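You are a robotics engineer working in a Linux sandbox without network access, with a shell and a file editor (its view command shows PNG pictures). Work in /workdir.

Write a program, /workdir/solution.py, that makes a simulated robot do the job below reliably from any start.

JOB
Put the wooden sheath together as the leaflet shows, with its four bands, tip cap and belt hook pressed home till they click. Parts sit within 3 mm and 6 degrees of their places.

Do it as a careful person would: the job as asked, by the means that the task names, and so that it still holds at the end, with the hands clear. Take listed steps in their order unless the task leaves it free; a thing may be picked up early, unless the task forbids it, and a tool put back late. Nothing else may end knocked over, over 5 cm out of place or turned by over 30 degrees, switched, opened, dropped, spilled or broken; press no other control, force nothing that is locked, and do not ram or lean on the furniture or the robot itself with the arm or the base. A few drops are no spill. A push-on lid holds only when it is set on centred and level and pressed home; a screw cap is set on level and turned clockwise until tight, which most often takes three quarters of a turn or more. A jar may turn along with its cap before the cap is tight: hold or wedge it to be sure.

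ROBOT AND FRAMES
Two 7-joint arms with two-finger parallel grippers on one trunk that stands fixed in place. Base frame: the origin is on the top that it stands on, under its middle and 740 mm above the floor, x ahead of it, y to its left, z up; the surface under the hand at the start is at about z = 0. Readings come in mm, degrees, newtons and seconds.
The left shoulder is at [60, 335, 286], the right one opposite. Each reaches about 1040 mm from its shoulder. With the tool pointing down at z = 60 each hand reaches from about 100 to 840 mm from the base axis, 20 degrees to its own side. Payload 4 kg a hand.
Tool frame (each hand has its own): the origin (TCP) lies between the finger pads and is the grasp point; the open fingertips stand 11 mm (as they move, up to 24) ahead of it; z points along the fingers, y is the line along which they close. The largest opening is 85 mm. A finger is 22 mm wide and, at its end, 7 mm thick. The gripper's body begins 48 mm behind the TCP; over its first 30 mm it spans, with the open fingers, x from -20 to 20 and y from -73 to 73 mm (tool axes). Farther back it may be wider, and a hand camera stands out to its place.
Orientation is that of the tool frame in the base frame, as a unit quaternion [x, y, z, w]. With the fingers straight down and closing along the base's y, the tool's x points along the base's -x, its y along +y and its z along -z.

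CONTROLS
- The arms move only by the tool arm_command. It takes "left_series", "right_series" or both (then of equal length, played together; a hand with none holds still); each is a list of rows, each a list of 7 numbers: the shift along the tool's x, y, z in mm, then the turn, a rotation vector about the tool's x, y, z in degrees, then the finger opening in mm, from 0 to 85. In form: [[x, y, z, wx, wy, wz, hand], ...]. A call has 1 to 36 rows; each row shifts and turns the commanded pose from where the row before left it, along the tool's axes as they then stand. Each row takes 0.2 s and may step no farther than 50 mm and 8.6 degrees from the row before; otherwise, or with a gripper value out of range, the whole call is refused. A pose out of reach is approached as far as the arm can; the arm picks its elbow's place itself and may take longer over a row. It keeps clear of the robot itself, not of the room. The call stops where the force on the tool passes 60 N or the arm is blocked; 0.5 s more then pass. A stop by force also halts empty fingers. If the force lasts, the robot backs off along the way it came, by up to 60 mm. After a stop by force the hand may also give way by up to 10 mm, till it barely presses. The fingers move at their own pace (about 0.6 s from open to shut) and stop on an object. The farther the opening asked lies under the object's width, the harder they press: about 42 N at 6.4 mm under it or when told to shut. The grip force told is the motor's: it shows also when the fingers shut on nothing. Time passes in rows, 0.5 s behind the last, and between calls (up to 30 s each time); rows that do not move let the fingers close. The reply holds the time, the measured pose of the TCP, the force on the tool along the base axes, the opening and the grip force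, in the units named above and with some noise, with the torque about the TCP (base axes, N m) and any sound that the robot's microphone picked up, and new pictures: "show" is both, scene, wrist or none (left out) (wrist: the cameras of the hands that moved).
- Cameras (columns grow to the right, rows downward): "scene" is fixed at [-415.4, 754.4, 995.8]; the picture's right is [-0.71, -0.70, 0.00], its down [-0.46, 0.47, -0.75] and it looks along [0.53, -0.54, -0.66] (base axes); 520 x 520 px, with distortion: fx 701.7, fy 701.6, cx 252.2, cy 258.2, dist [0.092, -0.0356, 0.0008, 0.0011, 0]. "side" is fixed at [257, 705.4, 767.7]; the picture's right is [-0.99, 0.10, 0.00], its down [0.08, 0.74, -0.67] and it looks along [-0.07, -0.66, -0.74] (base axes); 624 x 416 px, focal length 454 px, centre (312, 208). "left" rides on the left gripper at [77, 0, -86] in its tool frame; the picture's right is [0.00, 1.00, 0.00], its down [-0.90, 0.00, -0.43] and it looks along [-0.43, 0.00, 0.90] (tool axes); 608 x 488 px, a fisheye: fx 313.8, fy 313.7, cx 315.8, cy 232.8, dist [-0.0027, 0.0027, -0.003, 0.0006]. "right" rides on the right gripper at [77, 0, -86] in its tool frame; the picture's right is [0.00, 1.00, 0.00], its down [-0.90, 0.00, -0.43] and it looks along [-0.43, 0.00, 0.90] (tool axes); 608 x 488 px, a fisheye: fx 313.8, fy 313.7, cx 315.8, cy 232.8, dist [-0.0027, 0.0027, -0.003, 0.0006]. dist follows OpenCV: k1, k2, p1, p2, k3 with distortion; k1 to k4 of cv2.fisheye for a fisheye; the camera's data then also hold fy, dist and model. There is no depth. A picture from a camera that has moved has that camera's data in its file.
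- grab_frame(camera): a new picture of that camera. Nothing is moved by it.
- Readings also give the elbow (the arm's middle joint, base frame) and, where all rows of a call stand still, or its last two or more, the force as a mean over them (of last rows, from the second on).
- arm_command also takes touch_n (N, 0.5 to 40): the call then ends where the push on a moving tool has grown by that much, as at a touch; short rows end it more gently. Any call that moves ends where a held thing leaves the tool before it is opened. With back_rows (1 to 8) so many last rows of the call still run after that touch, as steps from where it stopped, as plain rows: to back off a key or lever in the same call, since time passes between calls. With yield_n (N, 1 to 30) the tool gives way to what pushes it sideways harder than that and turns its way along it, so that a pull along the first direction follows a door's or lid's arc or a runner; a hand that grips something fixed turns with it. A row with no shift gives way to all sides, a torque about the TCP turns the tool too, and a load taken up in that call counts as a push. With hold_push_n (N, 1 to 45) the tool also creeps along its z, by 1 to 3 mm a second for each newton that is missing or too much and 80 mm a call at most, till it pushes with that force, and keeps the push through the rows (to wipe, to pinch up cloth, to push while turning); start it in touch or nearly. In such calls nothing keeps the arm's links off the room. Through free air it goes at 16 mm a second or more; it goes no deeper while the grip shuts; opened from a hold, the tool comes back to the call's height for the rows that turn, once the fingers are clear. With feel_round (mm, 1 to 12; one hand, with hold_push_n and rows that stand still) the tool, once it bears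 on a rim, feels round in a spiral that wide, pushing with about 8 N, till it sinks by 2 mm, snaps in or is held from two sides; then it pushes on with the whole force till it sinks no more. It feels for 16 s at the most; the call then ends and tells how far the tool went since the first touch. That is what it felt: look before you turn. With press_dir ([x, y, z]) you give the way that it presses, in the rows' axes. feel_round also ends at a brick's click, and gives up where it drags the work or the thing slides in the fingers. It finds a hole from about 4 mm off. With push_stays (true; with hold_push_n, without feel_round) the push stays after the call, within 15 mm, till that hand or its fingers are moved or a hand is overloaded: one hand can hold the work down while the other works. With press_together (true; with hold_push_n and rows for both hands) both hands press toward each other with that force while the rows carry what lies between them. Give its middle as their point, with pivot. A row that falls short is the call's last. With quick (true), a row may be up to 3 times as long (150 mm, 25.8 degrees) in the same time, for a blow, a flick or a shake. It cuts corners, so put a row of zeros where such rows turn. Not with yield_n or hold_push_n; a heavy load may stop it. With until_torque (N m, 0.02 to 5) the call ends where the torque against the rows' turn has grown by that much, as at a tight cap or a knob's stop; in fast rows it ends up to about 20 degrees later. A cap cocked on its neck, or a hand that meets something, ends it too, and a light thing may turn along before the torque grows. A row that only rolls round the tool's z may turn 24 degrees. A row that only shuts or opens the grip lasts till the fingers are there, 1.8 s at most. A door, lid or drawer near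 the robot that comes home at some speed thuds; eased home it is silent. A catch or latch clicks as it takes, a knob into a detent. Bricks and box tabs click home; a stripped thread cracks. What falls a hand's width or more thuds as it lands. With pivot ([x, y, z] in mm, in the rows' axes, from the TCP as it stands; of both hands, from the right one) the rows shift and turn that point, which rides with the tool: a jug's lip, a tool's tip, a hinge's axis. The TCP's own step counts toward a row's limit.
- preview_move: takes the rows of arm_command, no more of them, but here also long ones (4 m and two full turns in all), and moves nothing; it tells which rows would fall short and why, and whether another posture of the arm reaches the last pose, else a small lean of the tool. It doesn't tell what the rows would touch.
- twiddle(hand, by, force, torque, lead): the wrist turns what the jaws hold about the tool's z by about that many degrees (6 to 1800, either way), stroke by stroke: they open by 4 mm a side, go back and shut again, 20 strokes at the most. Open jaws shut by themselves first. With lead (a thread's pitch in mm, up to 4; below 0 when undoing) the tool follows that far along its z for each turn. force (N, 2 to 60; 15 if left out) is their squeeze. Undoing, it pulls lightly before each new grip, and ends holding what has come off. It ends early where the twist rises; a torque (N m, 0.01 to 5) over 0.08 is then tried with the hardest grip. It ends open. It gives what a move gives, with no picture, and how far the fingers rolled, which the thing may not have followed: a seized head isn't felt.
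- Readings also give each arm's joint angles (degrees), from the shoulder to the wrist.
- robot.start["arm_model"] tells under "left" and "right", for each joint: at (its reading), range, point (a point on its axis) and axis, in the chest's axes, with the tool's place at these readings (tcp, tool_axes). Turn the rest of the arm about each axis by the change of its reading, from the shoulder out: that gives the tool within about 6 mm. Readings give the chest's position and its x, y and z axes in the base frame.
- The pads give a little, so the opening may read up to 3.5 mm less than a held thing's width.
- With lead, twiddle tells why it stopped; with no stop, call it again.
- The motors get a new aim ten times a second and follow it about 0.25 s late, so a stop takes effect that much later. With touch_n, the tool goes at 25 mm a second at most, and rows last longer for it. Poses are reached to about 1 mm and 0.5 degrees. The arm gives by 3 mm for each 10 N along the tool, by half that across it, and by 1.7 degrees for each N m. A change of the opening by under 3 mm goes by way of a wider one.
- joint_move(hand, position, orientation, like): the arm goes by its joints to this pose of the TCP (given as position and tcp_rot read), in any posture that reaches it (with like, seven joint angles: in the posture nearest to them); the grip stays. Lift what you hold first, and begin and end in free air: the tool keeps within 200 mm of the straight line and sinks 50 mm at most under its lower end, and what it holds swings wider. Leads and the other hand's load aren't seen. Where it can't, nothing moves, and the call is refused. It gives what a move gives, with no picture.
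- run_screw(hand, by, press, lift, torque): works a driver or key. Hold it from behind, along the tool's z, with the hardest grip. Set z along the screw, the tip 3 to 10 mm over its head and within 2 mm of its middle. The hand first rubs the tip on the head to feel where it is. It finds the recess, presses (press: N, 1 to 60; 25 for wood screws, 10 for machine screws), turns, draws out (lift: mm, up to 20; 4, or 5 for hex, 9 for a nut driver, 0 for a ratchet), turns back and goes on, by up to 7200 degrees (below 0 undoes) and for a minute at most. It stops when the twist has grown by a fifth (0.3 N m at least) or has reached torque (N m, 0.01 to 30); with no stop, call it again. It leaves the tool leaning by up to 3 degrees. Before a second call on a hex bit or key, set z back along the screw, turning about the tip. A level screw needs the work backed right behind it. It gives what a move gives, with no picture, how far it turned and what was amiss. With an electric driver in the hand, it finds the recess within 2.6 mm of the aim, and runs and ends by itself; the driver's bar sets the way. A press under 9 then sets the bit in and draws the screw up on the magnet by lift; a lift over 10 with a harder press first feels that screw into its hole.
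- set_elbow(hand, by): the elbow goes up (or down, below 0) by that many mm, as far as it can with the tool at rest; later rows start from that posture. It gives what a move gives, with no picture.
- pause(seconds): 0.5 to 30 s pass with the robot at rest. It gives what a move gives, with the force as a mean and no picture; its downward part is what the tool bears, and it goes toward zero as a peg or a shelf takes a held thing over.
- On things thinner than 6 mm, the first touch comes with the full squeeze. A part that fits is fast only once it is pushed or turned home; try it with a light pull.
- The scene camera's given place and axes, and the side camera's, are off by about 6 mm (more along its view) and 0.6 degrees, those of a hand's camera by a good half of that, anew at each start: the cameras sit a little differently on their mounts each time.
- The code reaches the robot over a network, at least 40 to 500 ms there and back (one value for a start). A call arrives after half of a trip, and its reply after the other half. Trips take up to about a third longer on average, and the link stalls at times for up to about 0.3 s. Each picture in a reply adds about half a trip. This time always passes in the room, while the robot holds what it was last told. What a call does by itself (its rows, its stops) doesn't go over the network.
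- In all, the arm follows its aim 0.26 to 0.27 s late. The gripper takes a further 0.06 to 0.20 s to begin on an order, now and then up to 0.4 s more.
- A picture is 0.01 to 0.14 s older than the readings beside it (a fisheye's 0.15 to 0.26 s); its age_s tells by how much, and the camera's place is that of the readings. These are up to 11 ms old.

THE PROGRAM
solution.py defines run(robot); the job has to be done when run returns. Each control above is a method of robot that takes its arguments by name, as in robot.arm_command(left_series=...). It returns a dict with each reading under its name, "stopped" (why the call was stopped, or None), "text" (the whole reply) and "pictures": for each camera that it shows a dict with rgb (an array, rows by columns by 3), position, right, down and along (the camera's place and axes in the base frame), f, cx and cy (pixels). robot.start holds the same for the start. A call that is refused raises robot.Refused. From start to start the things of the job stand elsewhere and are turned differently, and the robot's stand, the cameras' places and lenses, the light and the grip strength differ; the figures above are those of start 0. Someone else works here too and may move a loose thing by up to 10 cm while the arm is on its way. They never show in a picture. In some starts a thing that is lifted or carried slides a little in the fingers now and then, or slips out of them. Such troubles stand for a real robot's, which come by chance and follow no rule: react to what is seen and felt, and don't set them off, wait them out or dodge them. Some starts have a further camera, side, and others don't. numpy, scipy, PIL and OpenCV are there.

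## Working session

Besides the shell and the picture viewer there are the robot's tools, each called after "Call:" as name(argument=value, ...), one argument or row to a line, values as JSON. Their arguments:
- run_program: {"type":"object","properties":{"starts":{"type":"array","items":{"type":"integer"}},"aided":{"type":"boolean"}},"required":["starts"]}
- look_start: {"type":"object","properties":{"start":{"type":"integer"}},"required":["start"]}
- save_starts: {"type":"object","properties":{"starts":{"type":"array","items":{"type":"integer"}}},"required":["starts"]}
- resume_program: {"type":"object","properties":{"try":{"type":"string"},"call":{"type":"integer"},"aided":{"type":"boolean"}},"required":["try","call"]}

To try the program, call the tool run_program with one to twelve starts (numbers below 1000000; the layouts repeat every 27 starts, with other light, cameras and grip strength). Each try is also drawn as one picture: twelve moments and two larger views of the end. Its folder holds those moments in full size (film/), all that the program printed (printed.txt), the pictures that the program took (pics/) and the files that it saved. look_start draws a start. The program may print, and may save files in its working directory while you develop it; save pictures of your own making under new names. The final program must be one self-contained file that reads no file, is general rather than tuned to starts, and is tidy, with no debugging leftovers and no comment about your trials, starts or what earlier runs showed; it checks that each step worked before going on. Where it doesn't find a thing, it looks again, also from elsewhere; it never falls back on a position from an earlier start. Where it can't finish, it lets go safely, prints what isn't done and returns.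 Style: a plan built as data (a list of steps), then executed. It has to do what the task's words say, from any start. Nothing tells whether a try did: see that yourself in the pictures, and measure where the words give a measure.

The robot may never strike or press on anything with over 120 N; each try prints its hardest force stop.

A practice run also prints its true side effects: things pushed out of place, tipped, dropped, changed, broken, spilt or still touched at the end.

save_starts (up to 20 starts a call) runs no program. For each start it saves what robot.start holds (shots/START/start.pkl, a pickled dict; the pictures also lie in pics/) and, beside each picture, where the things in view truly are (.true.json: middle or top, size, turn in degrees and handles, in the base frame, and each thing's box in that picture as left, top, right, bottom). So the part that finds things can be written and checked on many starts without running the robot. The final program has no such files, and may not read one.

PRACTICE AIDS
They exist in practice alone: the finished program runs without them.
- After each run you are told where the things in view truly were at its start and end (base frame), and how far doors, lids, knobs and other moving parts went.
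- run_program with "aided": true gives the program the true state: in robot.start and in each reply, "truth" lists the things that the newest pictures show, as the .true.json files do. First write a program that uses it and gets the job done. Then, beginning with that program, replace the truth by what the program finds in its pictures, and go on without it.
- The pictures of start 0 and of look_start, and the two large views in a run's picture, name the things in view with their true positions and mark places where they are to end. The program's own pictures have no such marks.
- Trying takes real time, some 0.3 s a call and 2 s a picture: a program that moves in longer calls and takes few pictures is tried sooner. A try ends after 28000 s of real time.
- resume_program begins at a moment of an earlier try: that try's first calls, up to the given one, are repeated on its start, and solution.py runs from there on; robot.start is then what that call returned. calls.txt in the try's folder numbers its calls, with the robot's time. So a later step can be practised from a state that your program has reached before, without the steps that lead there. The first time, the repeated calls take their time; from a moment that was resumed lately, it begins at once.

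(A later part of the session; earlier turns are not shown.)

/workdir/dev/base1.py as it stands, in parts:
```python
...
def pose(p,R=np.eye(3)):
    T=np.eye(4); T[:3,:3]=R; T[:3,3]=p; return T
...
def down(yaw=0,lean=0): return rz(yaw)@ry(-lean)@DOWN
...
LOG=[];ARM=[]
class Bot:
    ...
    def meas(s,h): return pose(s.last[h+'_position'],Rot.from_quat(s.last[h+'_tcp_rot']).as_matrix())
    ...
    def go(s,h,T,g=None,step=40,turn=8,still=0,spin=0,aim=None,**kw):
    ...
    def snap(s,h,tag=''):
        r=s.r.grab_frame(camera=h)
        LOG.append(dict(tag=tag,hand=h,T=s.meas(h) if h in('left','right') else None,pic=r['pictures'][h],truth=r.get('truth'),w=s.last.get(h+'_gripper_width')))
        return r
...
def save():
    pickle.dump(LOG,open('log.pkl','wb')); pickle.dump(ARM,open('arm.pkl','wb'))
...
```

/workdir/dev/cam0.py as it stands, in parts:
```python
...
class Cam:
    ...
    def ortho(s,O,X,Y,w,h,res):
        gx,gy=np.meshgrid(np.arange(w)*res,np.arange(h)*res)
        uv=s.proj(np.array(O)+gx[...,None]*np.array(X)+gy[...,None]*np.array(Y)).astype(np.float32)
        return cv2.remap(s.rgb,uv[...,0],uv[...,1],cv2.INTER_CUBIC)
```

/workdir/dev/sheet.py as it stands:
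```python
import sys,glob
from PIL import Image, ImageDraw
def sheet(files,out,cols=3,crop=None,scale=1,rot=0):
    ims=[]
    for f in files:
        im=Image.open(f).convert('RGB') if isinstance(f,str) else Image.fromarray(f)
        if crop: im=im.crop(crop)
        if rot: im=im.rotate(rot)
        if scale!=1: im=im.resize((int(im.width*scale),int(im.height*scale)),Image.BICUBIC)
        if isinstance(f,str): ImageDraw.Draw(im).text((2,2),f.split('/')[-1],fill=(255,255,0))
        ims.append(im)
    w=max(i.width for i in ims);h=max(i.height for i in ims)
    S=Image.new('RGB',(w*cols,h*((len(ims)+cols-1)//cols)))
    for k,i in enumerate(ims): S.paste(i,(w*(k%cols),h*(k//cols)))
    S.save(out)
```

Call:
resume_program(
  try="010_start0",
  call=136,
  aided=true,
)

```text
start 0: the program ran to its end; ended at 256 s after 57 calls; force stops 0; side effects: none; picture: runs/021_start0/film.png
truly, at the start (base frame, mm): sheath back middle [226.0, 129.0, 6.0], turned -103.0 degrees; carved sheath front middle [353.0, 75.0, 9.0], turned -89.0 degrees; sheath peg middle [38.0, 203.0, 8.0], turned -44.0 degrees; sheath peg middle [145.0, 79.0, 8.0], turned -145.0 degrees; sheath peg middle [244.0, 305.0, 3.0], turned -151.0 degrees; sheath peg middle [215.0, 176.0, 19.0], turned 76.0 degrees; brass band middle [380.0, -199.0, 16.0], turned 70.0 degrees; brass band middle [229.0, -82.0, 15.0], turned -101.0 degrees; brass band middle [100.0, -129.0, 14.0], turned -100.0 degrees; brass band middle [269.0, -124.0, 13.0], turned -116.0 degrees; brass tip cap middle [188.0, -330.0, 12.0], turned 101.0 degrees; belt hook middle [436.0, 366.0, 14.0], turned 112.0 degrees; sheath leaflet middle [564.0, 93.0, 133.0], turned -81.0 degrees
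truly, at the end (base frame, mm): sheath back middle [378.0, 29.0, 7.0], turned 91.0 degrees; carved sheath front middle [378.0, 28.0, 21.0], turned -90.0 degrees; brass band middle [371.0, 108.0, 16.0], turned 91.0 degrees; brass band middle [229.0, -82.0, 15.0], turned -101.0 degrees; brass band middle [100.0, -129.0, 14.0], turned -100.0 degrees; brass band middle [269.0, -124.0, 13.0], turned -116.0 degrees; brass tip cap middle [188.0, -330.0, 12.0], turned 101.0 degrees; belt hook middle [436.0, 366.0, 14.0], turned 112.0 degrees; sheath leaflet middle [564.0, 93.0, 133.0], turned -81.0 degrees
4] F [0.5, 0.3, 0.4] M [0.03, -0.02, 0.0] w 78.3 q7 -63.4 t 218.7 
l [368.8 148.3  22.4] err [-1.2  0.1 -1.2] [0.  0.2 0.2] F [-0.4, 0.3, 0.2] M [0.0, 0.01, 0.01] w 78.3 q7 -54.8 t 219.8 
l [370.4 148.4  23.9] err [0.4 0.2 0.3] [0.  0.2 0.2] F [-0.5, 0.7, 0.0] M [-0.02, -0.02, -0.01] w 78.3 q7 -55.0 t 220.6 
l [370.4 148.5  23.8] err [0.4 0.3 0.2] [0.  0.2 0.2] F [-0.6, 1.3, 0.2] M [-0.01, 0.0, -0.02] w 78.3 q7 -55.0 t 221.4 
l [370.6 148.9  23.9] err [ 0.   0.9 -0.4] [-0.2  0.2  0.2] F [0.8, 0.9, 0.6] M [-0.08, -0.02, 0.04] w 57.3 q7 -54.4 t 223.4 
  TRUTH [('ath back', [378.0, 29.0, 7.0], -90.0, 90, [0.0, 13.0]), ('th front', [378.0, 28.0, 21.0], -90.0, 0, [11.0, 32.0])]
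r [370.7 -35.4  26.6] err [ 0.7  0.5 -0.1] [-0.   0.   0.1] F [0.8, -0.6, -0.4] M [-0.05, -0.03, 0.01] w 58.1 q7 -110.9 t 226.2 
r [370.8  -5.   26.4] err [ 0.8  0.9 -0.3] [-0.1 -0.   0.1] F [0.3, -1.6, 2.9] M [-0.11, -0.1, 0.01] w 58.1 q7 -114.2 t 228.1 
r [370.8  33.7  26.4] err [ 0.8 -0.4 -0.3] [-0.1 -0.   0.1] F [0.1, -3.3, 3.7] M [-0.09, -0.1, -0.06] w 58.1 q7 -119.6 t 230.3 
r [371.   63.   26.4] err [ 1.  -1.1 -0.3] [-0.2  0.   0.1] F [0.3, -4.1, 5.0] M [-0.13, -0.09, -0.05] w 58.1 q7 -122.4 t 232.1 
r [370.7  87.7  26.6] err [ 0.7 -1.4 -0.1] [-0.2  0.1 -0.1] F [-0.6, -4.7, 4.1] M [-0.1, -0.12, -0.03] w 58.1 q7 -124.7 t 233.8 
r [370.8 101.3  26.5] err [ 0.8 -0.8 -0.2] [0.1 0.  0. ] F [0.0, -5.7, 5.9] M [0.01, 0.08, -0.04] w 58.1 q7 -125.6 t 235.6 
r [370.9 102.2  26.2] err [ 0.9 -1.4 -0.5] [0.3 0.  0. ] F [-0.5, -7.7, 6.9] M [0.15, -0.11, -0.08] w 58.1 q7 -125.4 t 236.8 
   rel [-0.48, -7.08, 5.1] [82.9 -0.  15.1]
r [370.9 102.   26.2] err [ 0.9  2.4 -0.5] [0.6 0.  0. ] F [0.7, -1.7, 2.4] M [0.39, -0.02, -0.08] w 58.1 q7 -125.0 t 237.7 
r [370.6 100.5  25. ] err [ 0.6  0.9 -1.7] [0.1 0.  0. ] F [-0.2, -1.7, -1.7] M [0.11, 0.01, -0.02] w 78.4 q7 -125.5 t 239.5 
r [369.8  87.3 104.4] err [ 0.1  1.7 -1.1] [-0.1 -0.   0.1] F [0.3, 0.2, -0.4] M [-0.02, -0.01, 0.0] w 78.4 q7 -128.2 t 240.8 
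l [370.2 149.1  23.5] err [-0.4  1.1 -0.8] [-0.   0.2  0.2] F [0.3, -0.3, 0.0] M [-0.03, 0.02, -0.01] w 77.9 q7 -54.5 t 242.6 
r [ 370.6 -113.8  123.9] err [ 0.9  0.6 -1.6] [0.1 0.  0.1] F [0.4, -0.1, 0.8] M [0.04, 0.01, 0.0] w 78.4 q7 -102.5 t 244.4 
l [370.3 148.4  84.5] err [-0.3  0.4  0.2] [ 0.  -0.   0.3] F [0.5, 0.0, -0.3] M [-0.01, -0.03, 0.01] w 77.9 q7 -61.8 t 245.5 
  TRUTH [('ath back', [378.0, 29.0, 7.0], 91.0, 90, [0.0, 13.0]), ('th front', [378.0, 28.0, 21.0], -90.0, 0, [11.0, 32.0])]
```

```bash
cd /workdir; cut -c1-200 runs/021_start0/printed.txt | sed 's/ q7 [-0-9.]*//' | tail -n +7| head -42; tail -1 runs/021_start0/calls.txt
```

```text
l [369.7  40.4  37.2] err [-0.3  0.4 -0.5] [-0.1  0.1  0.2] F [0.0, 0.0, -2.4] M [-0.01, -0.01, 0.0] w 49.3 t 184.0 
l [370.4  41.   37.7] err [0.4 1.  0. ] [0.1 0.1 0.2] F [0.2, 0.2, -1.9] M [-0.02, -0.02, -0.01] w 49.3 t 184.8 
l [370.3  39.3  37. ] err [ 0.3 -0.7 -0.7] [0.1 0.1 0.2] F [0.0, 0.0, -2.7] M [-0.02, -0.02, 0.01] w 49.3 t 185.6 
  TRUTH [('ath back', [378.0, 25.0, 20.0], 168.0, 90, [14.0, 26.0]), ('th front', [378.0, 25.0, 35.0], -90.0, 0, [25.0, 44.0])]
r [ 380.7 -279.2  200.1] err [0.7 0.8 0.1] [-0.2  0.1  0.1] F [0.1, -0.2, -0.6] M [0.01, -0.02, -0.01] w 85.2 t 188.9 
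r [ 380.4 -289.   149. ] err [ 0.4  1.  -1. ] [0.2 0.1 0. ] F [0.0, 0.2, 0.7] M [-0.03, 0.01, 0.01] w 85.2 t 191.9 
r [ 377.1 -204.1   74.7] err [-0.2 -0.1 -1.1] [-0.   0.  -0.2] F [-0.3, -0.3, -0.2] M [0.02, -0.06, -0.05] w 78.3 t 193.6 
r [ 377.9 -204.    25.2] err [ 0.6  0.  -0.6] [0.1 0.1 0. ] F [0.2, 0.4, 0.1] M [-0.03, -0.02, 0.01] w 78.3 t 194.6 
r [ 377.2 -203.6   26.4] err [-0.1  0.4  0.6] [-0.  0.  0.] F [0.3, 0.3, -0.1] M [0.01, 0.01, 0.01] w 78.3 t 195.4 
r [ 377.4 -203.6   26.4] err [0.6 0.5 0.2] [ 0.1 -0.2 -0. ] F [-0.3, 0.0, 3.0] M [0.0, 0.0, 0.01] w 58.1 t 197.4 
r [ 376.8 -213.6   36.1] err [-0.   0.5 -0.1] [ 0.1 -0.1 -0. ] F [0.6, -0.4, 0.4] M [0.01, 0.02, 0.01] w 58.1 t 198.4 
r [ 371.1 -180.7   35.4] err [ 1.1  0.2 -0.5] [-0.2 -0.1 -0.1] F [0.1, 0.2, -0.5] M [0.05, 0.02, 0.05] w 58.1 t 199.9 
r [ 369.9 -180.4   35.7] err [-0.1  0.5 -0.2] [0.1 0.2 0.3] F [-0.9, -0.3, -1.8] M [0.01, 0.03, 0.03] w 58.1 t 200.8 
r [ 370.3 -134.7   35.9] err [ 0.3  1.2 -0.5] [0.  0.1 0.1] F [0.0, -1.1, 0.4] M [-0.01, -0.02, 0.0] w 58.1 t 203.4 
r [370.3 -87.5  39.2] err [ 0.3 -1.6 -0.2] [0.9 0.1 0.1] F [0.0, -4.8, -0.7] M [0.47, 0.0, 0.06] w 58.1 t 206.1 
both [1.1, 4.5, -2.0] [-1.1, -5.1, -0.4] 
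l [371.3  42.2  24.6] err [1.4 3.2 1.5] [-0.8  0.3  0.5] F [1.1, 5.9, 1.5] M [-0.58, 0.07, -0.01] w 49.3 t 209.2 
l [371.2  42.1  23.8] err [1.3 3.1 0.7] [-1.1  0.3  0.5] F [0.9, 4.3, 1.3] M [-0.58, 0.08, 0.0] w 70.7 t 210.8 
l [370.2  40.7 103.5] err [0.3 1.7 0.4] [-0.3 -0.   0.4] F [0.5, 0.6, 0.2] M [-0.02, 0.01, 0.0] w 70.7 t 211.8 
  TRUTH [('ath back', [379.0, 29.0, 7.0], -91.0, 90, [0.0, 13.0]), ('th front', [378.0, 29.0, 21.0], -90.0, 0, [11.0, 32.0])]
l [360.1 201.6 158.9] err [ 0.1  1.6 -1.1] [-0.2  0.1  0.3] F [0.1, 0.5, 0.4] M [-0.02, 0.0, 0.0] w 70.7 t 215.1 
l [369.3 149.3  83.1] err [-0.7  1.1 -0.5] [0.  0.2 0.4] F [0.5, 0.3, 0.4] M [0.03, -0.02, 0.0] w 78.3 t 218.7 
l [368.8 148.3  22.4] err [-1.2  0.1 -1.2] [0.  0.2 0.2] F [-0.4, 0.3, 0.2] M [0.0, 0.01, 0.01] w 78.3 t 219.8 
l [370.4 148.4  23.9] err [0.4 0.2 0.3] [0.  0.2 0.2] F [-0.5, 0.7, 0.0] M [-0.02, -0.02, -0.01] w 78.3 t 220.6 
l [370.4 148.5  23.8] err [0.4 0.3 0.2] [0.  0.2 0.2] F [-0.6, 1.3, 0.2] M [-0.01, 0.0, -0.02] w 78.3 t 221.4 
l [370.6 148.9  23.9] err [ 0.   0.9 -0.4] [-0.2  0.2  0.2] F [0.8, 0.9, 0.6] M [-0.08, -0.02, 0.04] w 57.3 t 223.4 
  TRUTH [('ath back', [378.0, 29.0, 7.0], -90.0, 90, [0.0, 13.0]), ('th front', [378.0, 28.0, 21.0], -90.0, 0, [11.0, 32.0])]
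r [370.7 -35.4  26.6] err [ 0.7  0.5 -0.1] [-0.   0.   0.1] F [0.8, -0.6, -0.4] M [-0.05, -0.03, 0.01] w 58.1 t 226.2 
r [370.8  -5.   26.4] err [ 0.8  0.9 -0.3] [-0.1 -0.   0.1] F [0.3, -1.6, 2.9] M [-0.11, -0.1, 0.01] w 58.1 t 228.1 
r [370.8  33.7  26.4] err [ 0.8 -0.4 -0.3] [-0.1 -0.   0.1] F [0.1, -3.3, 3.7] M [-0.09, -0.1, -0.06] w 58.1 t 230.3 
r [371.   63.   26.4] err [ 1.  -1.1 -0.3] [-0.2  0.   0.1] F [0.3, -4.1, 5.0] M [-0.13, -0.09, -0.05] w 58.1 t 232.1 
r [370.7  87.7  26.6] err [ 0.7 -1.4 -0.1] [-0.2  0.1 -0.1] F [-0.6, -4.7, 4.1] M [-0.1, -0.12, -0.03] w 58.1 t 233.8 
r [370.8 101.3  26.5] err [ 0.8 -0.8 -0.2] [0.1 0.  0. ] F [0.0, -5.7, 5.9] M [0.01, 0.08, -0.04] w 58.1 t 235.6 
r [370.9 102.2  26.2] err [ 0.9 -1.4 -0.5] [0.3 0.  0. ] F [-0.5, -7.7, 6.9] M [0.15, -0.11, -0.08] w 58.1 t 236.8 
   rel [-0.48, -7.08, 5.1] [82.9 -0.  15.1]
r [370.9 102.   26.2] err [ 0.9  2.4 -0.5] [0.6 0.  0. ] F [0.7, -1.7, 2.4] M [0.39, -0.02, -0.08] w 58.1 t 237.7 
r [370.6 100.5  25. ] err [ 0.6  0.9 -1.7] [0.1 0.  0. ] F [-0.2, -1.7, -1.7] M [0.11, 0.01, -0.02] w 78.4 t 239.5 
r [369.8  87.3 104.4] err [ 0.1  1.7 -1.1] [-0.1 -0.   0.1] F [0.3, 0.2, -0.4] M [-0.02, -0.01, 0.0] w 78.4 t 240.8 
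l [370.2 149.1  23.5] err [-0.4  1.1 -0.8] [-0.   0.2  0.2] F [0.3, -0.3, 0.0] M [-0.03, 0.02, -0.01] w 77.9 t 242.6 
r [ 370.6 -113.8  123.9] err [ 0.9  0.6 -1.6] [0.1 0.  0.1] F [0.4, -0.1, 0.8] M [0.04, 0.01, 0.0] w 78.4 t 244.4 
l [370.3 148.4  84.5] err [-0.3  0.4  0.2] [ 0.  -0.   0.3] F [0.5, 0.0, -0.3] M [-0.01, -0.03, 0.01] w 77.9 t 245.5 
  TRUTH [('ath back', [378.0, 29.0, 7.0], 91.0, 90, [0.0, 13.0]), ('th front', [378.0, 28.0, 21.0], -90.0, 0, [11.0, 32.0])]
193 256.4 s pause
```

```bash
cd /workdir; cat > dev/e12.py <<'E'
def run(robot):
    b=Bot(robot)
    r=robot.arm_command(left_series=[[0,0,0,0,0,0,0]]*6,right_series=[[0,0,0,0,0,0,0]]*6)
    print('GRIP',r['left_grasp_force'],r['right_grasp_force'])
E
cat dev/base1.py dev/e12.py > solution.py
```

```text
(no output)
```

Call:
run_program(
  starts=[1,2,3,4,5,6],
  aided=true,
)

```text
start 1: the program ran to its end; ended at 3 s after 1 calls; force stops 0; side effects: none; picture: runs/022_start1/film.png
truly, at the start (base frame, mm): sheath back middle [626.0, 72.0, 6.0], turned 165.0 degrees; carved sheath front middle [580.0, -32.0, 9.0], turned 175.0 degrees; sheath peg middle [825.0, 47.0, 8.0], turned -152.0 degrees; sheath peg middle [617.0, 131.0, 8.0], turned -155.0 degrees; sheath peg middle [843.0, -71.0, 8.0], turned 103.0 degrees; sheath peg middle [801.0, 271.0, 8.0], turned -99.0 degrees; brass band middle [313.0, -83.0, 16.0], turned 13.0 degrees; brass band middle [389.0, 159.0, 15.0], turned -160.0 degrees; brass band middle [278.0, 33.0, 14.0], turned 173.0 degrees; brass band middle [386.0, 59.0, 13.0], turned 126.0 degrees; brass tip cap middle [170.0, 109.0, 12.0], turned 25.0 degrees; belt hook middle [693.0, 246.0, 14.0], turned -134.0 degrees; sheath leaflet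 middle [733.0, -240.0, 133.0], turned -170.0 degrees
truly, at the end (base frame, mm): sheath back middle [626.0, 72.0, 6.0], turned 165.0 degrees; carved sheath front middle [580.0, -32.0, 9.0], turned 175.0 degrees; sheath peg middle [825.0, 47.0, 8.0], turned -152.0 degrees; sheath peg middle [617.0, 131.0, 8.0], turned -155.0 degrees; sheath peg middle [843.0, -71.0, 8.0], turned 103.0 degrees; sheath peg middle [801.0, 271.0, 8.0], turned -99.0 degrees; brass band middle [313.0, -83.0, 16.0], turned 13.0 degrees; brass band middle [389.0, 159.0, 15.0], turned -160.0 degrees; brass band middle [278.0, 33.0, 14.0], turned 173.0 degrees; brass band middle [386.0, 59.0, 13.0], turned 126.0 degrees; brass tip cap middle [170.0, 109.0, 12.0], turned 25.0 degrees; belt hook middle [693.0, 246.0, 14.0], turned -134.0 degrees; sheath leaflet middle [733.0, -240.0, 133.0], turned -170.0 degrees
GRIP 29.3 30.4

start 2: the program ran to its end; ended at 3 s after 1 calls; force stops 0; side effects: none; picture: runs/022_start2/film.png
truly, at the start (base frame, mm): sheath back middle [229.0, 141.0, 6.0], turned -103.0 degrees; carved sheath front middle [333.0, 79.0, 9.0], turned -91.0 degrees; sheath peg middle [230.0, 487.0, 8.0], turned -44.0 degrees; sheath peg middle [80.0, 160.0, 8.0], turned 35.0 degrees; sheath peg middle [279.0, 341.0, 8.0], turned -22.0 degrees; sheath peg middle [153.0, 118.0, 8.0], turned -122.0 degrees; brass band middle [346.0, -225.0, 16.0], turned 101.0 degrees; brass band middle [82.0, -99.0, 15.0], turned -71.0 degrees; brass band middle [163.0, -195.0, 14.0], turned -78.0 degrees; brass band middle [282.0, -124.0, 13.0], turned -109.0 degrees; brass tip cap middle [382.0, -315.0, 12.0], turned 89.0 degrees; belt hook middle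 [369.0, 294.0, 14.0], turned 134.0 degrees; sheath leaflet middle [535.0, -15.0, 133.0], turned -91.0 degrees
truly, at the end (base frame, mm): sheath back middle [229.0, 141.0, 6.0], turned -103.0 degrees; carved sheath front middle [333.0, 79.0, 9.0], turned -91.0 degrees; sheath peg middle [230.0, 487.0, 8.0], turned -44.0 degrees; sheath peg middle [80.0, 160.0, 8.0], turned 35.0 degrees; sheath peg middle [279.0, 341.0, 8.0], turned -22.0 degrees; sheath peg middle [153.0, 118.0, 8.0], turned -122.0 degrees; brass band middle [346.0, -225.0, 16.0], turned 101.0 degrees; brass band middle [82.0, -99.0, 15.0], turned -71.0 degrees; brass band middle [163.0, -195.0, 14.0], turned -78.0 degrees; brass band middle [282.0, -124.0, 13.0], turned -109.0 degrees; brass tip cap middle [382.0, -315.0, 12.0], turned 89.0 degrees; belt hook middle [369.0, 294.0, 14.0], turned 134.0 degrees; sheath leaflet middle [535.0, -15.0, 133.0], turned -91.0 degrees
GRIP 30.6 29.6

start 3: the program ran to its end; ended at 3 s after 1 calls; force stops 0; side effects: none; picture: runs/022_start3/film.png
truly, at the start (base frame, mm): sheath back middle [231.0, 85.0, 6.0], turned -106.0 degrees; carved sheath front middle [332.0, 62.0, 9.0], turned -92.0 degrees; sheath peg middle [357.0, 288.0, 8.0], turned -124.0 degrees; sheath peg middle [157.0, 240.0, 8.0], turned 22.0 degrees; sheath peg middle [223.0, 287.0, 8.0], turned 39.0 degrees; sheath peg middle [416.0, 189.0, 8.0], turned -178.0 degrees; brass band middle [349.0, -204.0, 16.0], turned 125.0 degrees; brass band middle [255.0, -166.0, 15.0], turned -81.0 degrees; brass band middle [149.0, -106.0, 14.0], turned -83.0 degrees; brass band middle [337.0, -137.0, 13.0], turned -133.0 degrees; brass tip cap middle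 [154.0, -315.0, 12.0], turned 98.0 degrees; belt hook middle [142.0, 98.0, 14.0], turned -153.0 degrees; sheath leaflet middle [561.0, 133.0, 133.0], turned -95.0 degrees
truly, at the end (base frame, mm): sheath back middle [231.0, 85.0, 6.0], turned -106.0 degrees; carved sheath front middle [332.0, 62.0, 9.0], turned -92.0 degrees; sheath peg middle [357.0, 288.0, 8.0], turned -124.0 degrees; sheath peg middle [157.0, 240.0, 8.0], turned 22.0 degrees; sheath peg middle [223.0, 287.0, 8.0], turned 39.0 degrees; sheath peg middle [416.0, 189.0, 8.0], turned -178.0 degrees; brass band middle [349.0, -204.0, 16.0], turned 125.0 degrees; brass band middle [255.0, -166.0, 15.0], turned -81.0 degrees; brass band middle [149.0, -106.0, 14.0], turned -83.0 degrees; brass band middle [337.0, -137.0, 13.0], turned -133.0 degrees; brass tip cap middle [154.0, -315.0, 12.0], turned 98.0 degrees; belt hook middle [142.0, 98.0, 14.0], turned -153.0 degrees; sheath leaflet middle [561.0, 133.0, 133.0], turned -95.0 degrees
GRIP 27.2 25.5

start 4: the program ran to its end; ended at 3 s after 1 calls; force stops 0; side effects: none; picture: runs/022_start4/film.png
truly, at the start (base frame, mm): sheath back middle [223.0, 62.0, 6.0], turned -102.0 degrees; carved sheath front middle [329.0, -3.0, 9.0], turned -92.0 degrees; sheath peg middle [391.0, 9.0, 8.0], turned -70.0 degrees; sheath peg middle [293.0, 404.0, 8.0], turned 83.0 degrees; sheath peg middle [436.0, 247.0, 8.0], turned -95.0 degrees; brass band middle [291.0, -320.0, 16.0], turned 64.0 degrees; brass band middle [217.0, -190.0, 15.0], turned -122.0 degrees; brass band middle [189.0, -341.0, 14.0], turned -48.0 degrees; brass band middle [306.0, -235.0, 13.0], turned -143.0 degrees; brass tip cap middle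 [182.0, -437.0, 12.0], turned 121.0 degrees; belt hook middle [140.0, 376.0, 14.0], turned -19.0 degrees; sheath leaflet middle [543.0, -21.0, 133.0], turned -88.0 degrees
truly, at the end (base frame, mm): sheath back middle [223.0, 62.0, 6.0], turned -102.0 degrees; carved sheath front middle [329.0, -3.0, 9.0], turned -92.0 degrees; sheath peg middle [391.0, 9.0, 8.0], turned -70.0 degrees; sheath peg middle [293.0, 404.0, 8.0], turned 83.0 degrees; sheath peg middle [436.0, 247.0, 8.0], turned -95.0 degrees; brass band middle [291.0, -320.0, 16.0], turned 64.0 degrees; brass band middle [217.0, -190.0, 15.0], turned -122.0 degrees; brass band middle [189.0, -341.0, 14.0], turned -48.0 degrees; brass band middle [306.0, -235.0, 13.0], turned -143.0 degrees; brass tip cap middle [182.0, -437.0, 12.0], turned 121.0 degrees; belt hook middle [140.0, 376.0, 14.0], turned -19.0 degrees; sheath leaflet middle [543.0, -21.0, 133.0], turned -88.0 degrees
GRIP 22.7 22.1

start 5: the program ran to its end; ended at 3 s after 1 calls; force stops 0; side effects: none; picture: runs/022_start5/film.png
truly, at the start (base frame, mm): sheath back middle [227.0, 26.0, 6.0], turned -101.0 degrees; carved sheath front middle [345.0, 16.0, 9.0], turned -99.0 degrees; sheath peg middle [193.0, 188.0, 19.0], turned 121.0 degrees; sheath peg middle [175.0, 290.0, 8.0], turned -109.0 degrees; sheath peg middle [132.0, 27.0, 8.0], turned 91.0 degrees; sheath peg middle [142.0, 79.0, 8.0], turned -14.0 degrees; brass band middle [386.0, -281.0, 16.0], turned 67.0 degrees; brass band middle [70.0, -243.0, 15.0], turned -112.0 degrees; brass band middle [293.0, -312.0, 14.0], turned -77.0 degrees; brass band middle [194.0, -193.0, 13.0], turned -122.0 degrees; brass tip cap middle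 [279.0, -371.0, 12.0], turned 72.0 degrees; belt hook middle [129.0, 121.0, 14.0], turned 150.0 degrees; sheath leaflet middle [544.0, 63.0, 133.0], turned -87.0 degrees
truly, at the end (base frame, mm): sheath back middle [227.0, 26.0, 6.0], turned -101.0 degrees; carved sheath front middle [345.0, 16.0, 9.0], turned -99.0 degrees; sheath peg middle [193.0, 188.0, 19.0], turned 121.0 degrees; sheath peg middle [175.0, 290.0, 8.0], turned -109.0 degrees; sheath peg middle [132.0, 27.0, 8.0], turned 91.0 degrees; sheath peg middle [142.0, 79.0, 8.0], turned -14.0 degrees; brass band middle [386.0, -281.0, 16.0], turned 67.0 degrees; brass band middle [70.0, -243.0, 15.0], turned -112.0 degrees; brass band middle [293.0, -312.0, 14.0], turned -77.0 degrees; brass band middle [194.0, -193.0, 13.0], turned -122.0 degrees; brass tip cap middle [279.0, -371.0, 12.0], turned 72.0 degrees; belt hook middle [129.0, 121.0, 14.0], turned 150.0 degrees; sheath leaflet middle [544.0, 63.0, 133.0], turned -87.0 degrees
GRIP 16.9 16.9

start 6: the program ran to its end; ended at 3 s after 1 calls; force stops 0; side effects: none; picture: runs/022_start6/film.png
truly, at the start (base frame, mm): sheath back middle [646.0, 81.0, 6.0], turned 168.0 degrees; carved sheath front middle [583.0, -53.0, 9.0], turned 175.0 degrees; sheath peg middle [570.0, 147.0, 8.0], turned 24.0 degrees; sheath peg middle [738.0, 147.0, 8.0], turned -166.0 degrees; sheath peg middle [832.0, 36.0, 3.0], turned 70.0 degrees; sheath peg middle [818.0, -68.0, 8.0], turned -76.0 degrees; brass band middle [291.0, 8.0, 16.0], turned -29.0 degrees; brass band middle [370.0, 124.0, 15.0], turned 142.0 degrees; brass band middle [256.0, 169.0, 14.0], turned 177.0 degrees; brass band middle [347.0, -76.0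, 13.0], turned 97.0 degrees; brass tip cap middle [180.0, 101.0, 12.0], turned 16.0 degrees; belt hook middle [640.0, 200.0, 14.0], turned 53.0 degrees; sheath leaflet middle [545.0, -254.0, 133.0], turned -171.0 degrees
truly, at the end (base frame, mm): sheath back middle [646.0, 81.0, 6.0], turned 168.0 degrees; carved sheath front middle [583.0, -53.0, 9.0], turned 175.0 degrees; sheath peg middle [570.0, 147.0, 8.0], turned 24.0 degrees; sheath peg middle [738.0, 147.0, 8.0], turned -166.0 degrees; sheath peg middle [832.0, 36.0, 3.0], turned 70.0 degrees; sheath peg middle [818.0, -68.0, 8.0], turned -76.0 degrees; brass band middle [291.0, 8.0, 16.0], turned -29.0 degrees; brass band middle [370.0, 124.0, 15.0], turned 142.0 degrees; brass band middle [256.0, 169.0, 14.0], turned 177.0 degrees; brass band middle [347.0, -76.0, 13.0], turned 97.0 degrees; brass tip cap middle [180.0, 101.0, 12.0], turned 16.0 degrees; belt hook middle [640.0, 200.0, 14.0], turned 53.0 degrees; sheath leaflet middle [545.0, -254.0, 133.0], turned -171.0 degrees
GRIP 20.4 20.2
```

```bash
cd /workdir; python - <<'E'
import pickle
A=pickle.load(open('runs/013_start0/arm.pkl','rb'))
seen=set()
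for a in A:
    k=(round(a['right_gripper_width']),)
    if k not in seen: seen.add(k); print(a['right_gripper_width'],a['right_grasp_force'],a['left_gripper_width'],a['left_grasp_force'])
print(A[0]['text'])
s=pickle.load(open('shots/5/start.pkl','rb')); print(s.keys()); print(s['text'][:3000]); print(s['arm_model'])
E
```

```text
78.4 0.1 57.6 41.8
71.5 0.0 57.6 41.6
0.1 33.8 57.6 41.6
71.2 0.0 57.6 41.4
66.2 0.0 57.6 41.6
61.1 0.0 57.6 41.7
42.8 41.6 57.6 41.2
61.6 0.0 57.6 42.3
54.7 0.1 57.6 41.8
35.5 41.9 57.6 41.7
35.2 42.2 57.6 41.9
53.8 0.0 57.6 41.9
time: 242.6
left_position: [350.7, 128.2, 82.9]
left_tcp_rot: [0.688, 0.694, -0.149, 0.154]
left_force: [-0.3, 0.1, -3.2]
left_mean force: [-0.29, 0.27, -3.01]
left_ft_torque: [0.2, 0.01, -0.02]
left_gripper_width: 57.6
left_grasp_force: 41.8
left_joint angles: [-3.2, 29.5, -22.4, 132.7, -46.9, 17.7, -61.7]
left_elbow: [262.4, 345.6, 653.6]
right_position: [350.2, 84.6, 81.2]
right_tcp_rot: [0.691, -0.69, -0.153, -0.154]
right_force: [-0.1, 0.5, -0.8]
right_mean force: [0.18, -0.48, 0.46]
right_ft_torque: [-0.01, -0.02, -0.01]
right_gripper_width: 78.4
right_grasp_force: 0.1
right_joint angles: [38.7, 35.5, -7.7, 113.4, -45.5, 18.6, -92.3]
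right_elbow: [253.8, -184.4, 630.1]
right joints allow a turn about the tool's z of: [100.0, -360.0]
chest position: [-0.1, 0.1, 285.8]
chest axes: [[1.0, 0.0, 0.0], [0.0, 1.0, 0.0], [0.0, 0.0, 1.0]]
dict_keys(['stopped', 'text', 'time', 'left_position', 'left_tcp_rot', 'left_force', 'left_ft_torque', 'left_gripper_width', 'left_grasp_force', 'left_joint angles', 'left_elbow', 'right_position', 'right_tcp_rot', 'right_force', 'right_ft_torque', 'right_gripper_width', 'right_grasp_force', 'right_joint angles', 'right_elbow', 'chest position', 'chest axes', 'pictures', 'arm_model'])
time: 0.0
left_position: [437.7, 140.4, 304.8]
left_tcp_rot: [0.0, 1.0, 0.0, 0.0]
left_force: [-0.1, -0.5, -0.6]
left_ft_torque: [0.0, 0.02, 0.01]
left_gripper_width: 85.2
left_grasp_force: 0.0
left_joint angles: [8.1, 18.2, -25.3, 87.0, 7.9, 76.6, 145.8]
left_elbow: [189.1, 319.4, 684.8]
right_position: [488.8, -237.6, 270.2]
right_tcp_rot: [0.0, 1.0, 0.0, 0.001]
right_force: [0.5, 0.6, -0.7]
right_ft_torque: [0.01, 0.01, -0.01]
right_gripper_width: 85.1
right_grasp_force: 0.0
right_joint angles: [-25.5, 31.1, -60.1, 88.1, 27.5, 76.7, 142.5]
right_elbow: [248.9, -427.1, 647.4]
chest position: [0.0, 0.2, 285.8]
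chest axes: [[1.0, 0.0004, 0.0], [-0.0004, 1.0, 0.0], [0.0, 0.0, 1.0]]
{'left': {'at': [8.12, 18.21, -25.33, 86.99, 7.91, 76.58, 145.81], 'range': [[-175.0, 175.0], [-126.0, 126.0], [-175.0, 175.0], [2.0, 145.0], [-175.0, 175.0], [-117.0, 117.0], [-175.0, 175.0]], 'point': [[60.0, 330.0, -128.3], [60.8, 335.3, 0.0], [126.7, 332.3, 199.9], [188.4, 317.7, 400.6], [352.8, 198.5, 353.1], [437.9, 140.4, 328.5], [437.8, 140.3, 161.0]], 'axis': [[0.0, 0.0, -1.0], [0.1413, 0.99, 0.0], [0.3093, -0.0442, 0.9499], [0.5301, 0.8373, -0.1337], [0.8047, -0.5465, -0.2321], [0.5618, 0.8272, 0.0001], [0.0001, 0.0, -1.0]], 'slides': [False, False, False, False, False, False, False], 'tcp': [437.9, 140.3, 19.0], 'tool_axes': [[-1.0, -0.0001, -0.0001], [-0.0001, 1.0, 0.0], [0.0001, 0.0, -1.0]]}, 'right': {'at': [-25.46, 31.13, -60.12, 88.09, 27.47, 76.7, 142.52], 'range': [[-175.0, 175.0], [-126.0, 126.0], [-175.0, 175.0], [2.0, 145.0], [-175.0, 175.0], [-117.0, 117.0], [-175.0, 175.0]], 'point': [[60.0, -330.0, -128.3], [57.7, -334.9, 0.0], [153.1, -387.4, 180.1], [248.4, -429.2, 363.1], [406.6, -300.9, 318.2], [488.4, -238.1, 294.0], [488.5, -238.0, 126.5]], 'axis': [[0.0, 0.0, 1.0], [0.4298, 0.9029, 0.0], [-0.4667, 0.2222, -0.856], [-0.456, 0.7689, 0.4482], [-0.7729, -0.5918, 0.2289], [-0.6081, 0.7938, -0.0009], [-0.0015, 0.0, 1.0]], 'slides': [False, False, False, False, False, False, False], 'tcp': [488.7, -238.0, -15.5], 'tool_axes': [[-1.0, 0.0005, -0.0015], [0.0005, 1.0, 0.0], [0.0015, 0.0, -1.0]]}}
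```

```bash
cd /workdir; python - <<'E'
import sys; sys.path.insert(0,'dev')
from sheet import sheet
sheet([f'shots/{s}/pics/000_left.png' for s in range(1,27,1)][:20],'pics/a.png',5,crop=(0,0,608,400),scale=.62)
E
```

```text
(no output)
```

View /workdir/pics/a.png

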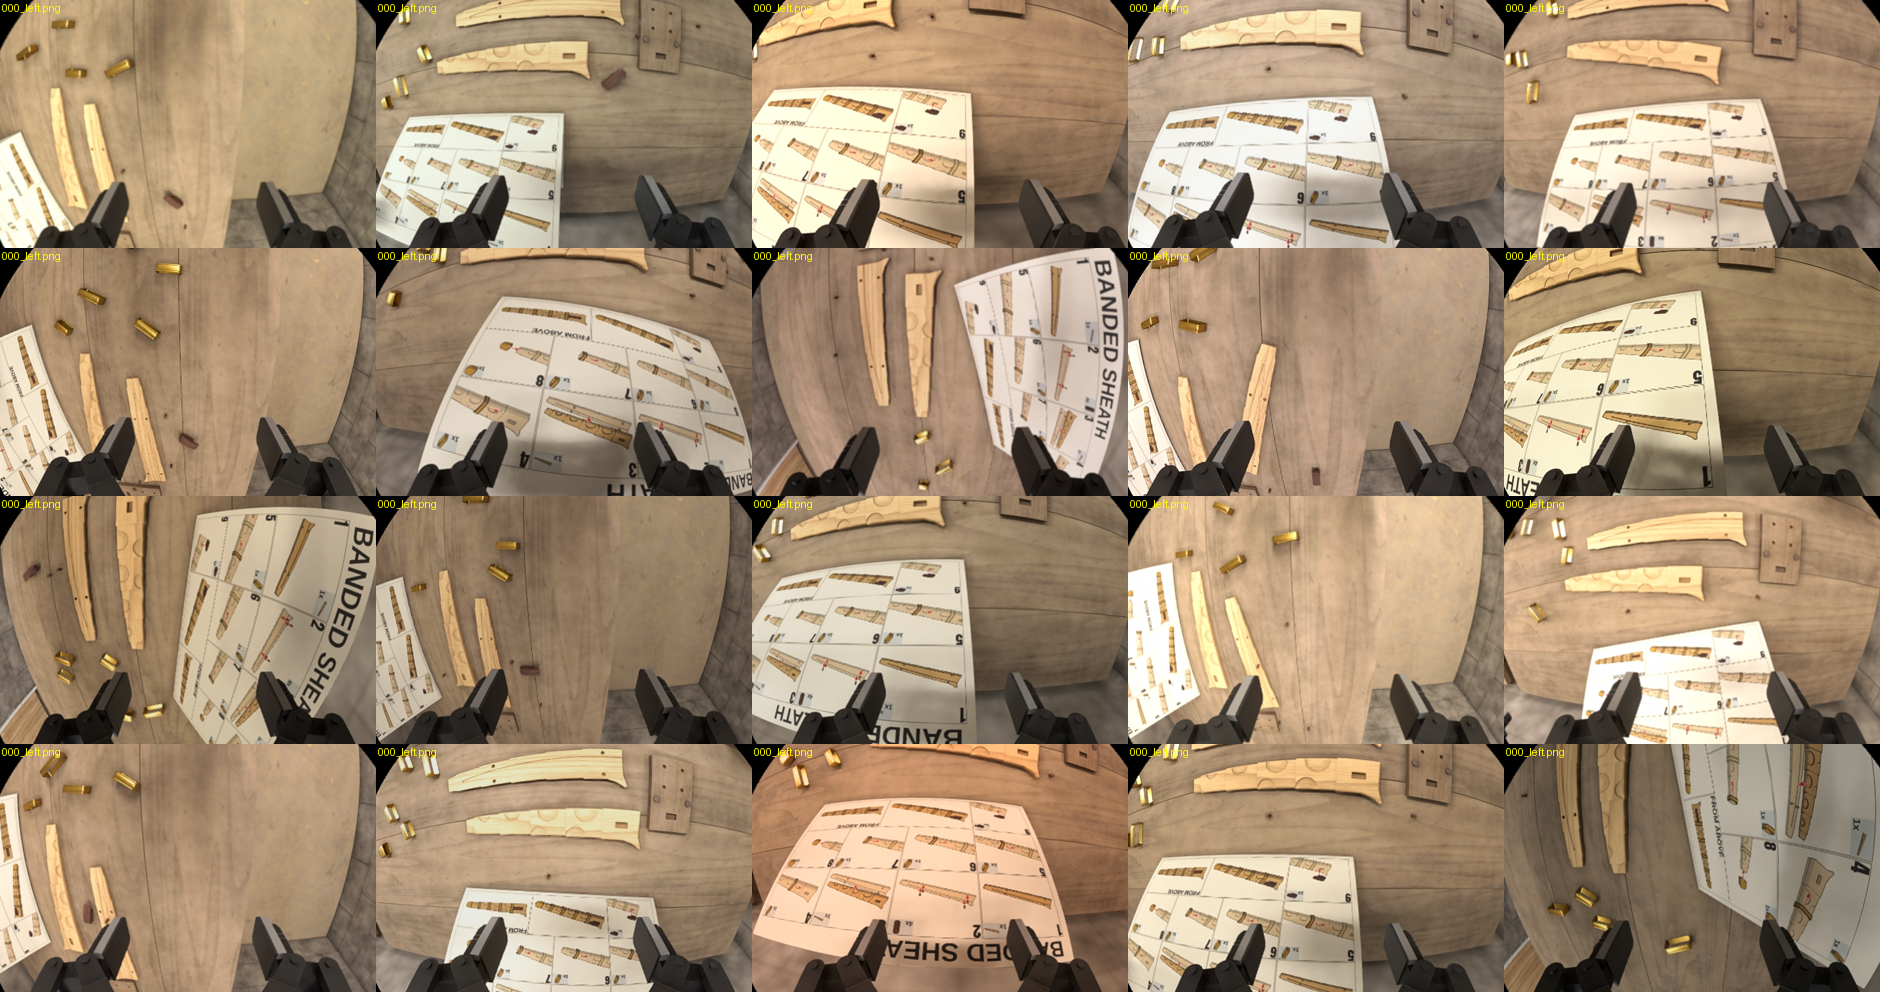

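```bash
cd /workdir; cat > dev/e12.py <<'E'
def run(robot):
    b=Bot(robot)
    try:
        b.go('left',pose([330,120,200],down(0))); b.go('right',pose([330,-110,330],down(90,62)))
        for yaw in (0,90):
            for w in (85,50,20,0):
                b.go('left',pose([330,120,200],down(yaw)),g=w,still=4); b.snap('right'); LOG[-1]['other']=b.meas('left'); LOG[-1]['w']=w; b.snap('left'); LOG[-1]['w']=w
    finally: save()
E
cat dev/base1.py dev/e12.py > solution.py
```

```text
(no output)
```

Call:
run_program(
  starts=[0],
  aided=true,
)

```text
start 0: the program ran to its end; ended at 27 s after 26 calls; force stops 0; side effects: none; picture: runs/023_start0/film.png
truly, at the start (base frame, mm): sheath back middle [226.0, 129.0, 6.0], turned -103.0 degrees; carved sheath front middle [353.0, 75.0, 9.0], turned -89.0 degrees; sheath peg middle [38.0, 203.0, 8.0], turned -44.0 degrees; sheath peg middle [145.0, 79.0, 8.0], turned -145.0 degrees; sheath peg middle [244.0, 305.0, 3.0], turned -151.0 degrees; sheath peg middle [215.0, 176.0, 19.0], turned 76.0 degrees; brass band middle [380.0, -199.0, 16.0], turned 70.0 degrees; brass band middle [229.0, -82.0, 15.0], turned -101.0 degrees; brass band middle [100.0, -129.0, 14.0], turned -100.0 degrees; brass band middle [269.0, -124.0, 13.0], turned -116.0 degrees; brass tip cap middle [188.0, -330.0, 12.0], turned 101.0 degrees; belt hook middle [436.0, 366.0, 14.0], turned 112.0 degrees; sheath leaflet middle [564.0, 93.0, 133.0], turned -81.0 degrees
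truly, at the end (base frame, mm): sheath back middle [226.0, 129.0, 6.0], turned -103.0 degrees; carved sheath front middle [353.0, 75.0, 9.0], turned -89.0 degrees; sheath peg middle [38.0, 203.0, 8.0], turned -44.0 degrees; sheath peg middle [145.0, 79.0, 8.0], turned -145.0 degrees; sheath peg middle [244.0, 305.0, 3.0], turned -151.0 degrees; sheath peg middle [215.0, 176.0, 19.0], turned 76.0 degrees; brass band middle [380.0, -199.0, 16.0], turned 70.0 degrees; brass band middle [229.0, -82.0, 15.0], turned -101.0 degrees; brass band middle [100.0, -129.0, 14.0], turned -100.0 degrees; brass band middle [269.0, -124.0, 13.0], turned -116.0 degrees; brass tip cap middle [188.0, -330.0, 12.0], turned 101.0 degrees; belt hook middle [436.0, 366.0, 14.0], turned 112.0 degrees; sheath leaflet middle [564.0, 93.0, 133.0], turned -81.0 degrees
l [329.2 118.9 200.1] err [-0.8 -1.1  0.1] [0.1 0.  0. ] F [-0.1, 0.4, 0.7] M [0.0, 0.0, 0.0] w 85.2 q7 127.4 t 1.8 
r [ 328.8 -109.7  330.3] err [-1.2  0.3  0.3] [ 0.1 -0.3  0. ] F [0.4, 1.0, 0.3] M [0.04, -0.03, -0.05] w 85.2 q7 175.2 t 6.3 
l [329.6 118.8 200.4] err [-0.4 -1.2  0.4] [0. 0. 0.] F [-0.3, 0.1, -0.6] M [-0.03, 0.01, -0.02] w 85.2 q7 127.5 t 7.9 
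l [329.6 118.8 200.3] err [-0.4 -1.2  0.3] [0. 0. 0.] F [0.7, 0.4, 0.2] M [0.03, -0.02, 0.04] w 50.4 q7 127.5 t 10.3 
l [329.6 118.9 200.3] err [-0.4 -1.1  0.3] [0. 0. 0.] F [-0.7, 0.9, 0.1] M [0.01, 0.03, 0.01] w 20.2 q7 127.5 t 12.7 
l [329.6 118.9 200.3] err [-0.4 -1.1  0.3] [0. 0. 0.] F [-0.2, -0.1, -0.5] M [0.01, -0.01, -0.02] w 0.1 q7 127.5 t 15.0 
l [330.4 119.8 200. ] err [ 0.4 -0.2  0. ] [0.2 0.1 0.1] F [-0.2, -0.1, -0.1] M [-0.02, 0.02, 0.01] w 84.9 q7 44.8 t 19.2 
l [330.3 119.8 199.9] err [ 0.3 -0.2 -0.1] [0.2 0.1 0.1] F [-0.1, 0.5, -0.3] M [0.01, 0.01, 0.02] w 50.0 q7 44.8 t 21.6 
l [330.3 119.8 199.9] err [ 0.3 -0.2 -0.1] [0.2 0.1 0.1] F [-0.6, -0.3, 0.1] M [0.0, -0.02, 0.0] w 19.8 q7 44.8 t 24.0 
l [330.3 119.8 199.9] err [ 0.3 -0.2 -0.1] [0.2 0.1 0.1] F [-0.1, -0.8, 0.0] M [0.03, 0.02, 0.01] w 0.1 q7 44.8 t 26.1
```

```bash
cd /workdir; python - <<'E'
import sys; sys.path.insert(0,'dev')
from fit0 import *
from sheet import sheet
L=pickle.load(open('runs/023_start0/log.pkl','rb'))
ims=[]
for k in (0,3,4,5,7):
    l=L[2*k]; c=Cam(l['pic'],np.array([0,-.5,0,.12,-.26,.12])); T=l['other']; ax=T[:3,0] if k<4 else T[:3,1]; z=T[:3,2]
    res=.4; O=T[:3,3]-ax*(60 if k<4 else 90)-z*280
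    im=c.ortho(O,ax,z,int(180/res),int(320/res),res); im=(255*(im/255.)**.55).astype(np.uint8)
    im=Image.fromarray(im); d=ImageDraw.Draw(im)
    for a in range(-80,130,20):
        u=(a+(60 if k<4 else 90))/res; d.text((u,0),str(a),fill=(255,0,0))
        for b in range(-280,40,20):
            v=(b+280)/res; d.ellipse((u-1,v-1,u+1,v+1),fill=(255,0,0)); d.text((0,v),str(b),fill=(255,255,0))
    ims.append(np.array(im))
sheet(ims[:1]+ims[2:],'pics/a.png',4); print(c.p,T[:3,3])
E
```

```text
[ 329.90257451 -222.82200352  302.80049102] [330.3 119.8 199.9]
```

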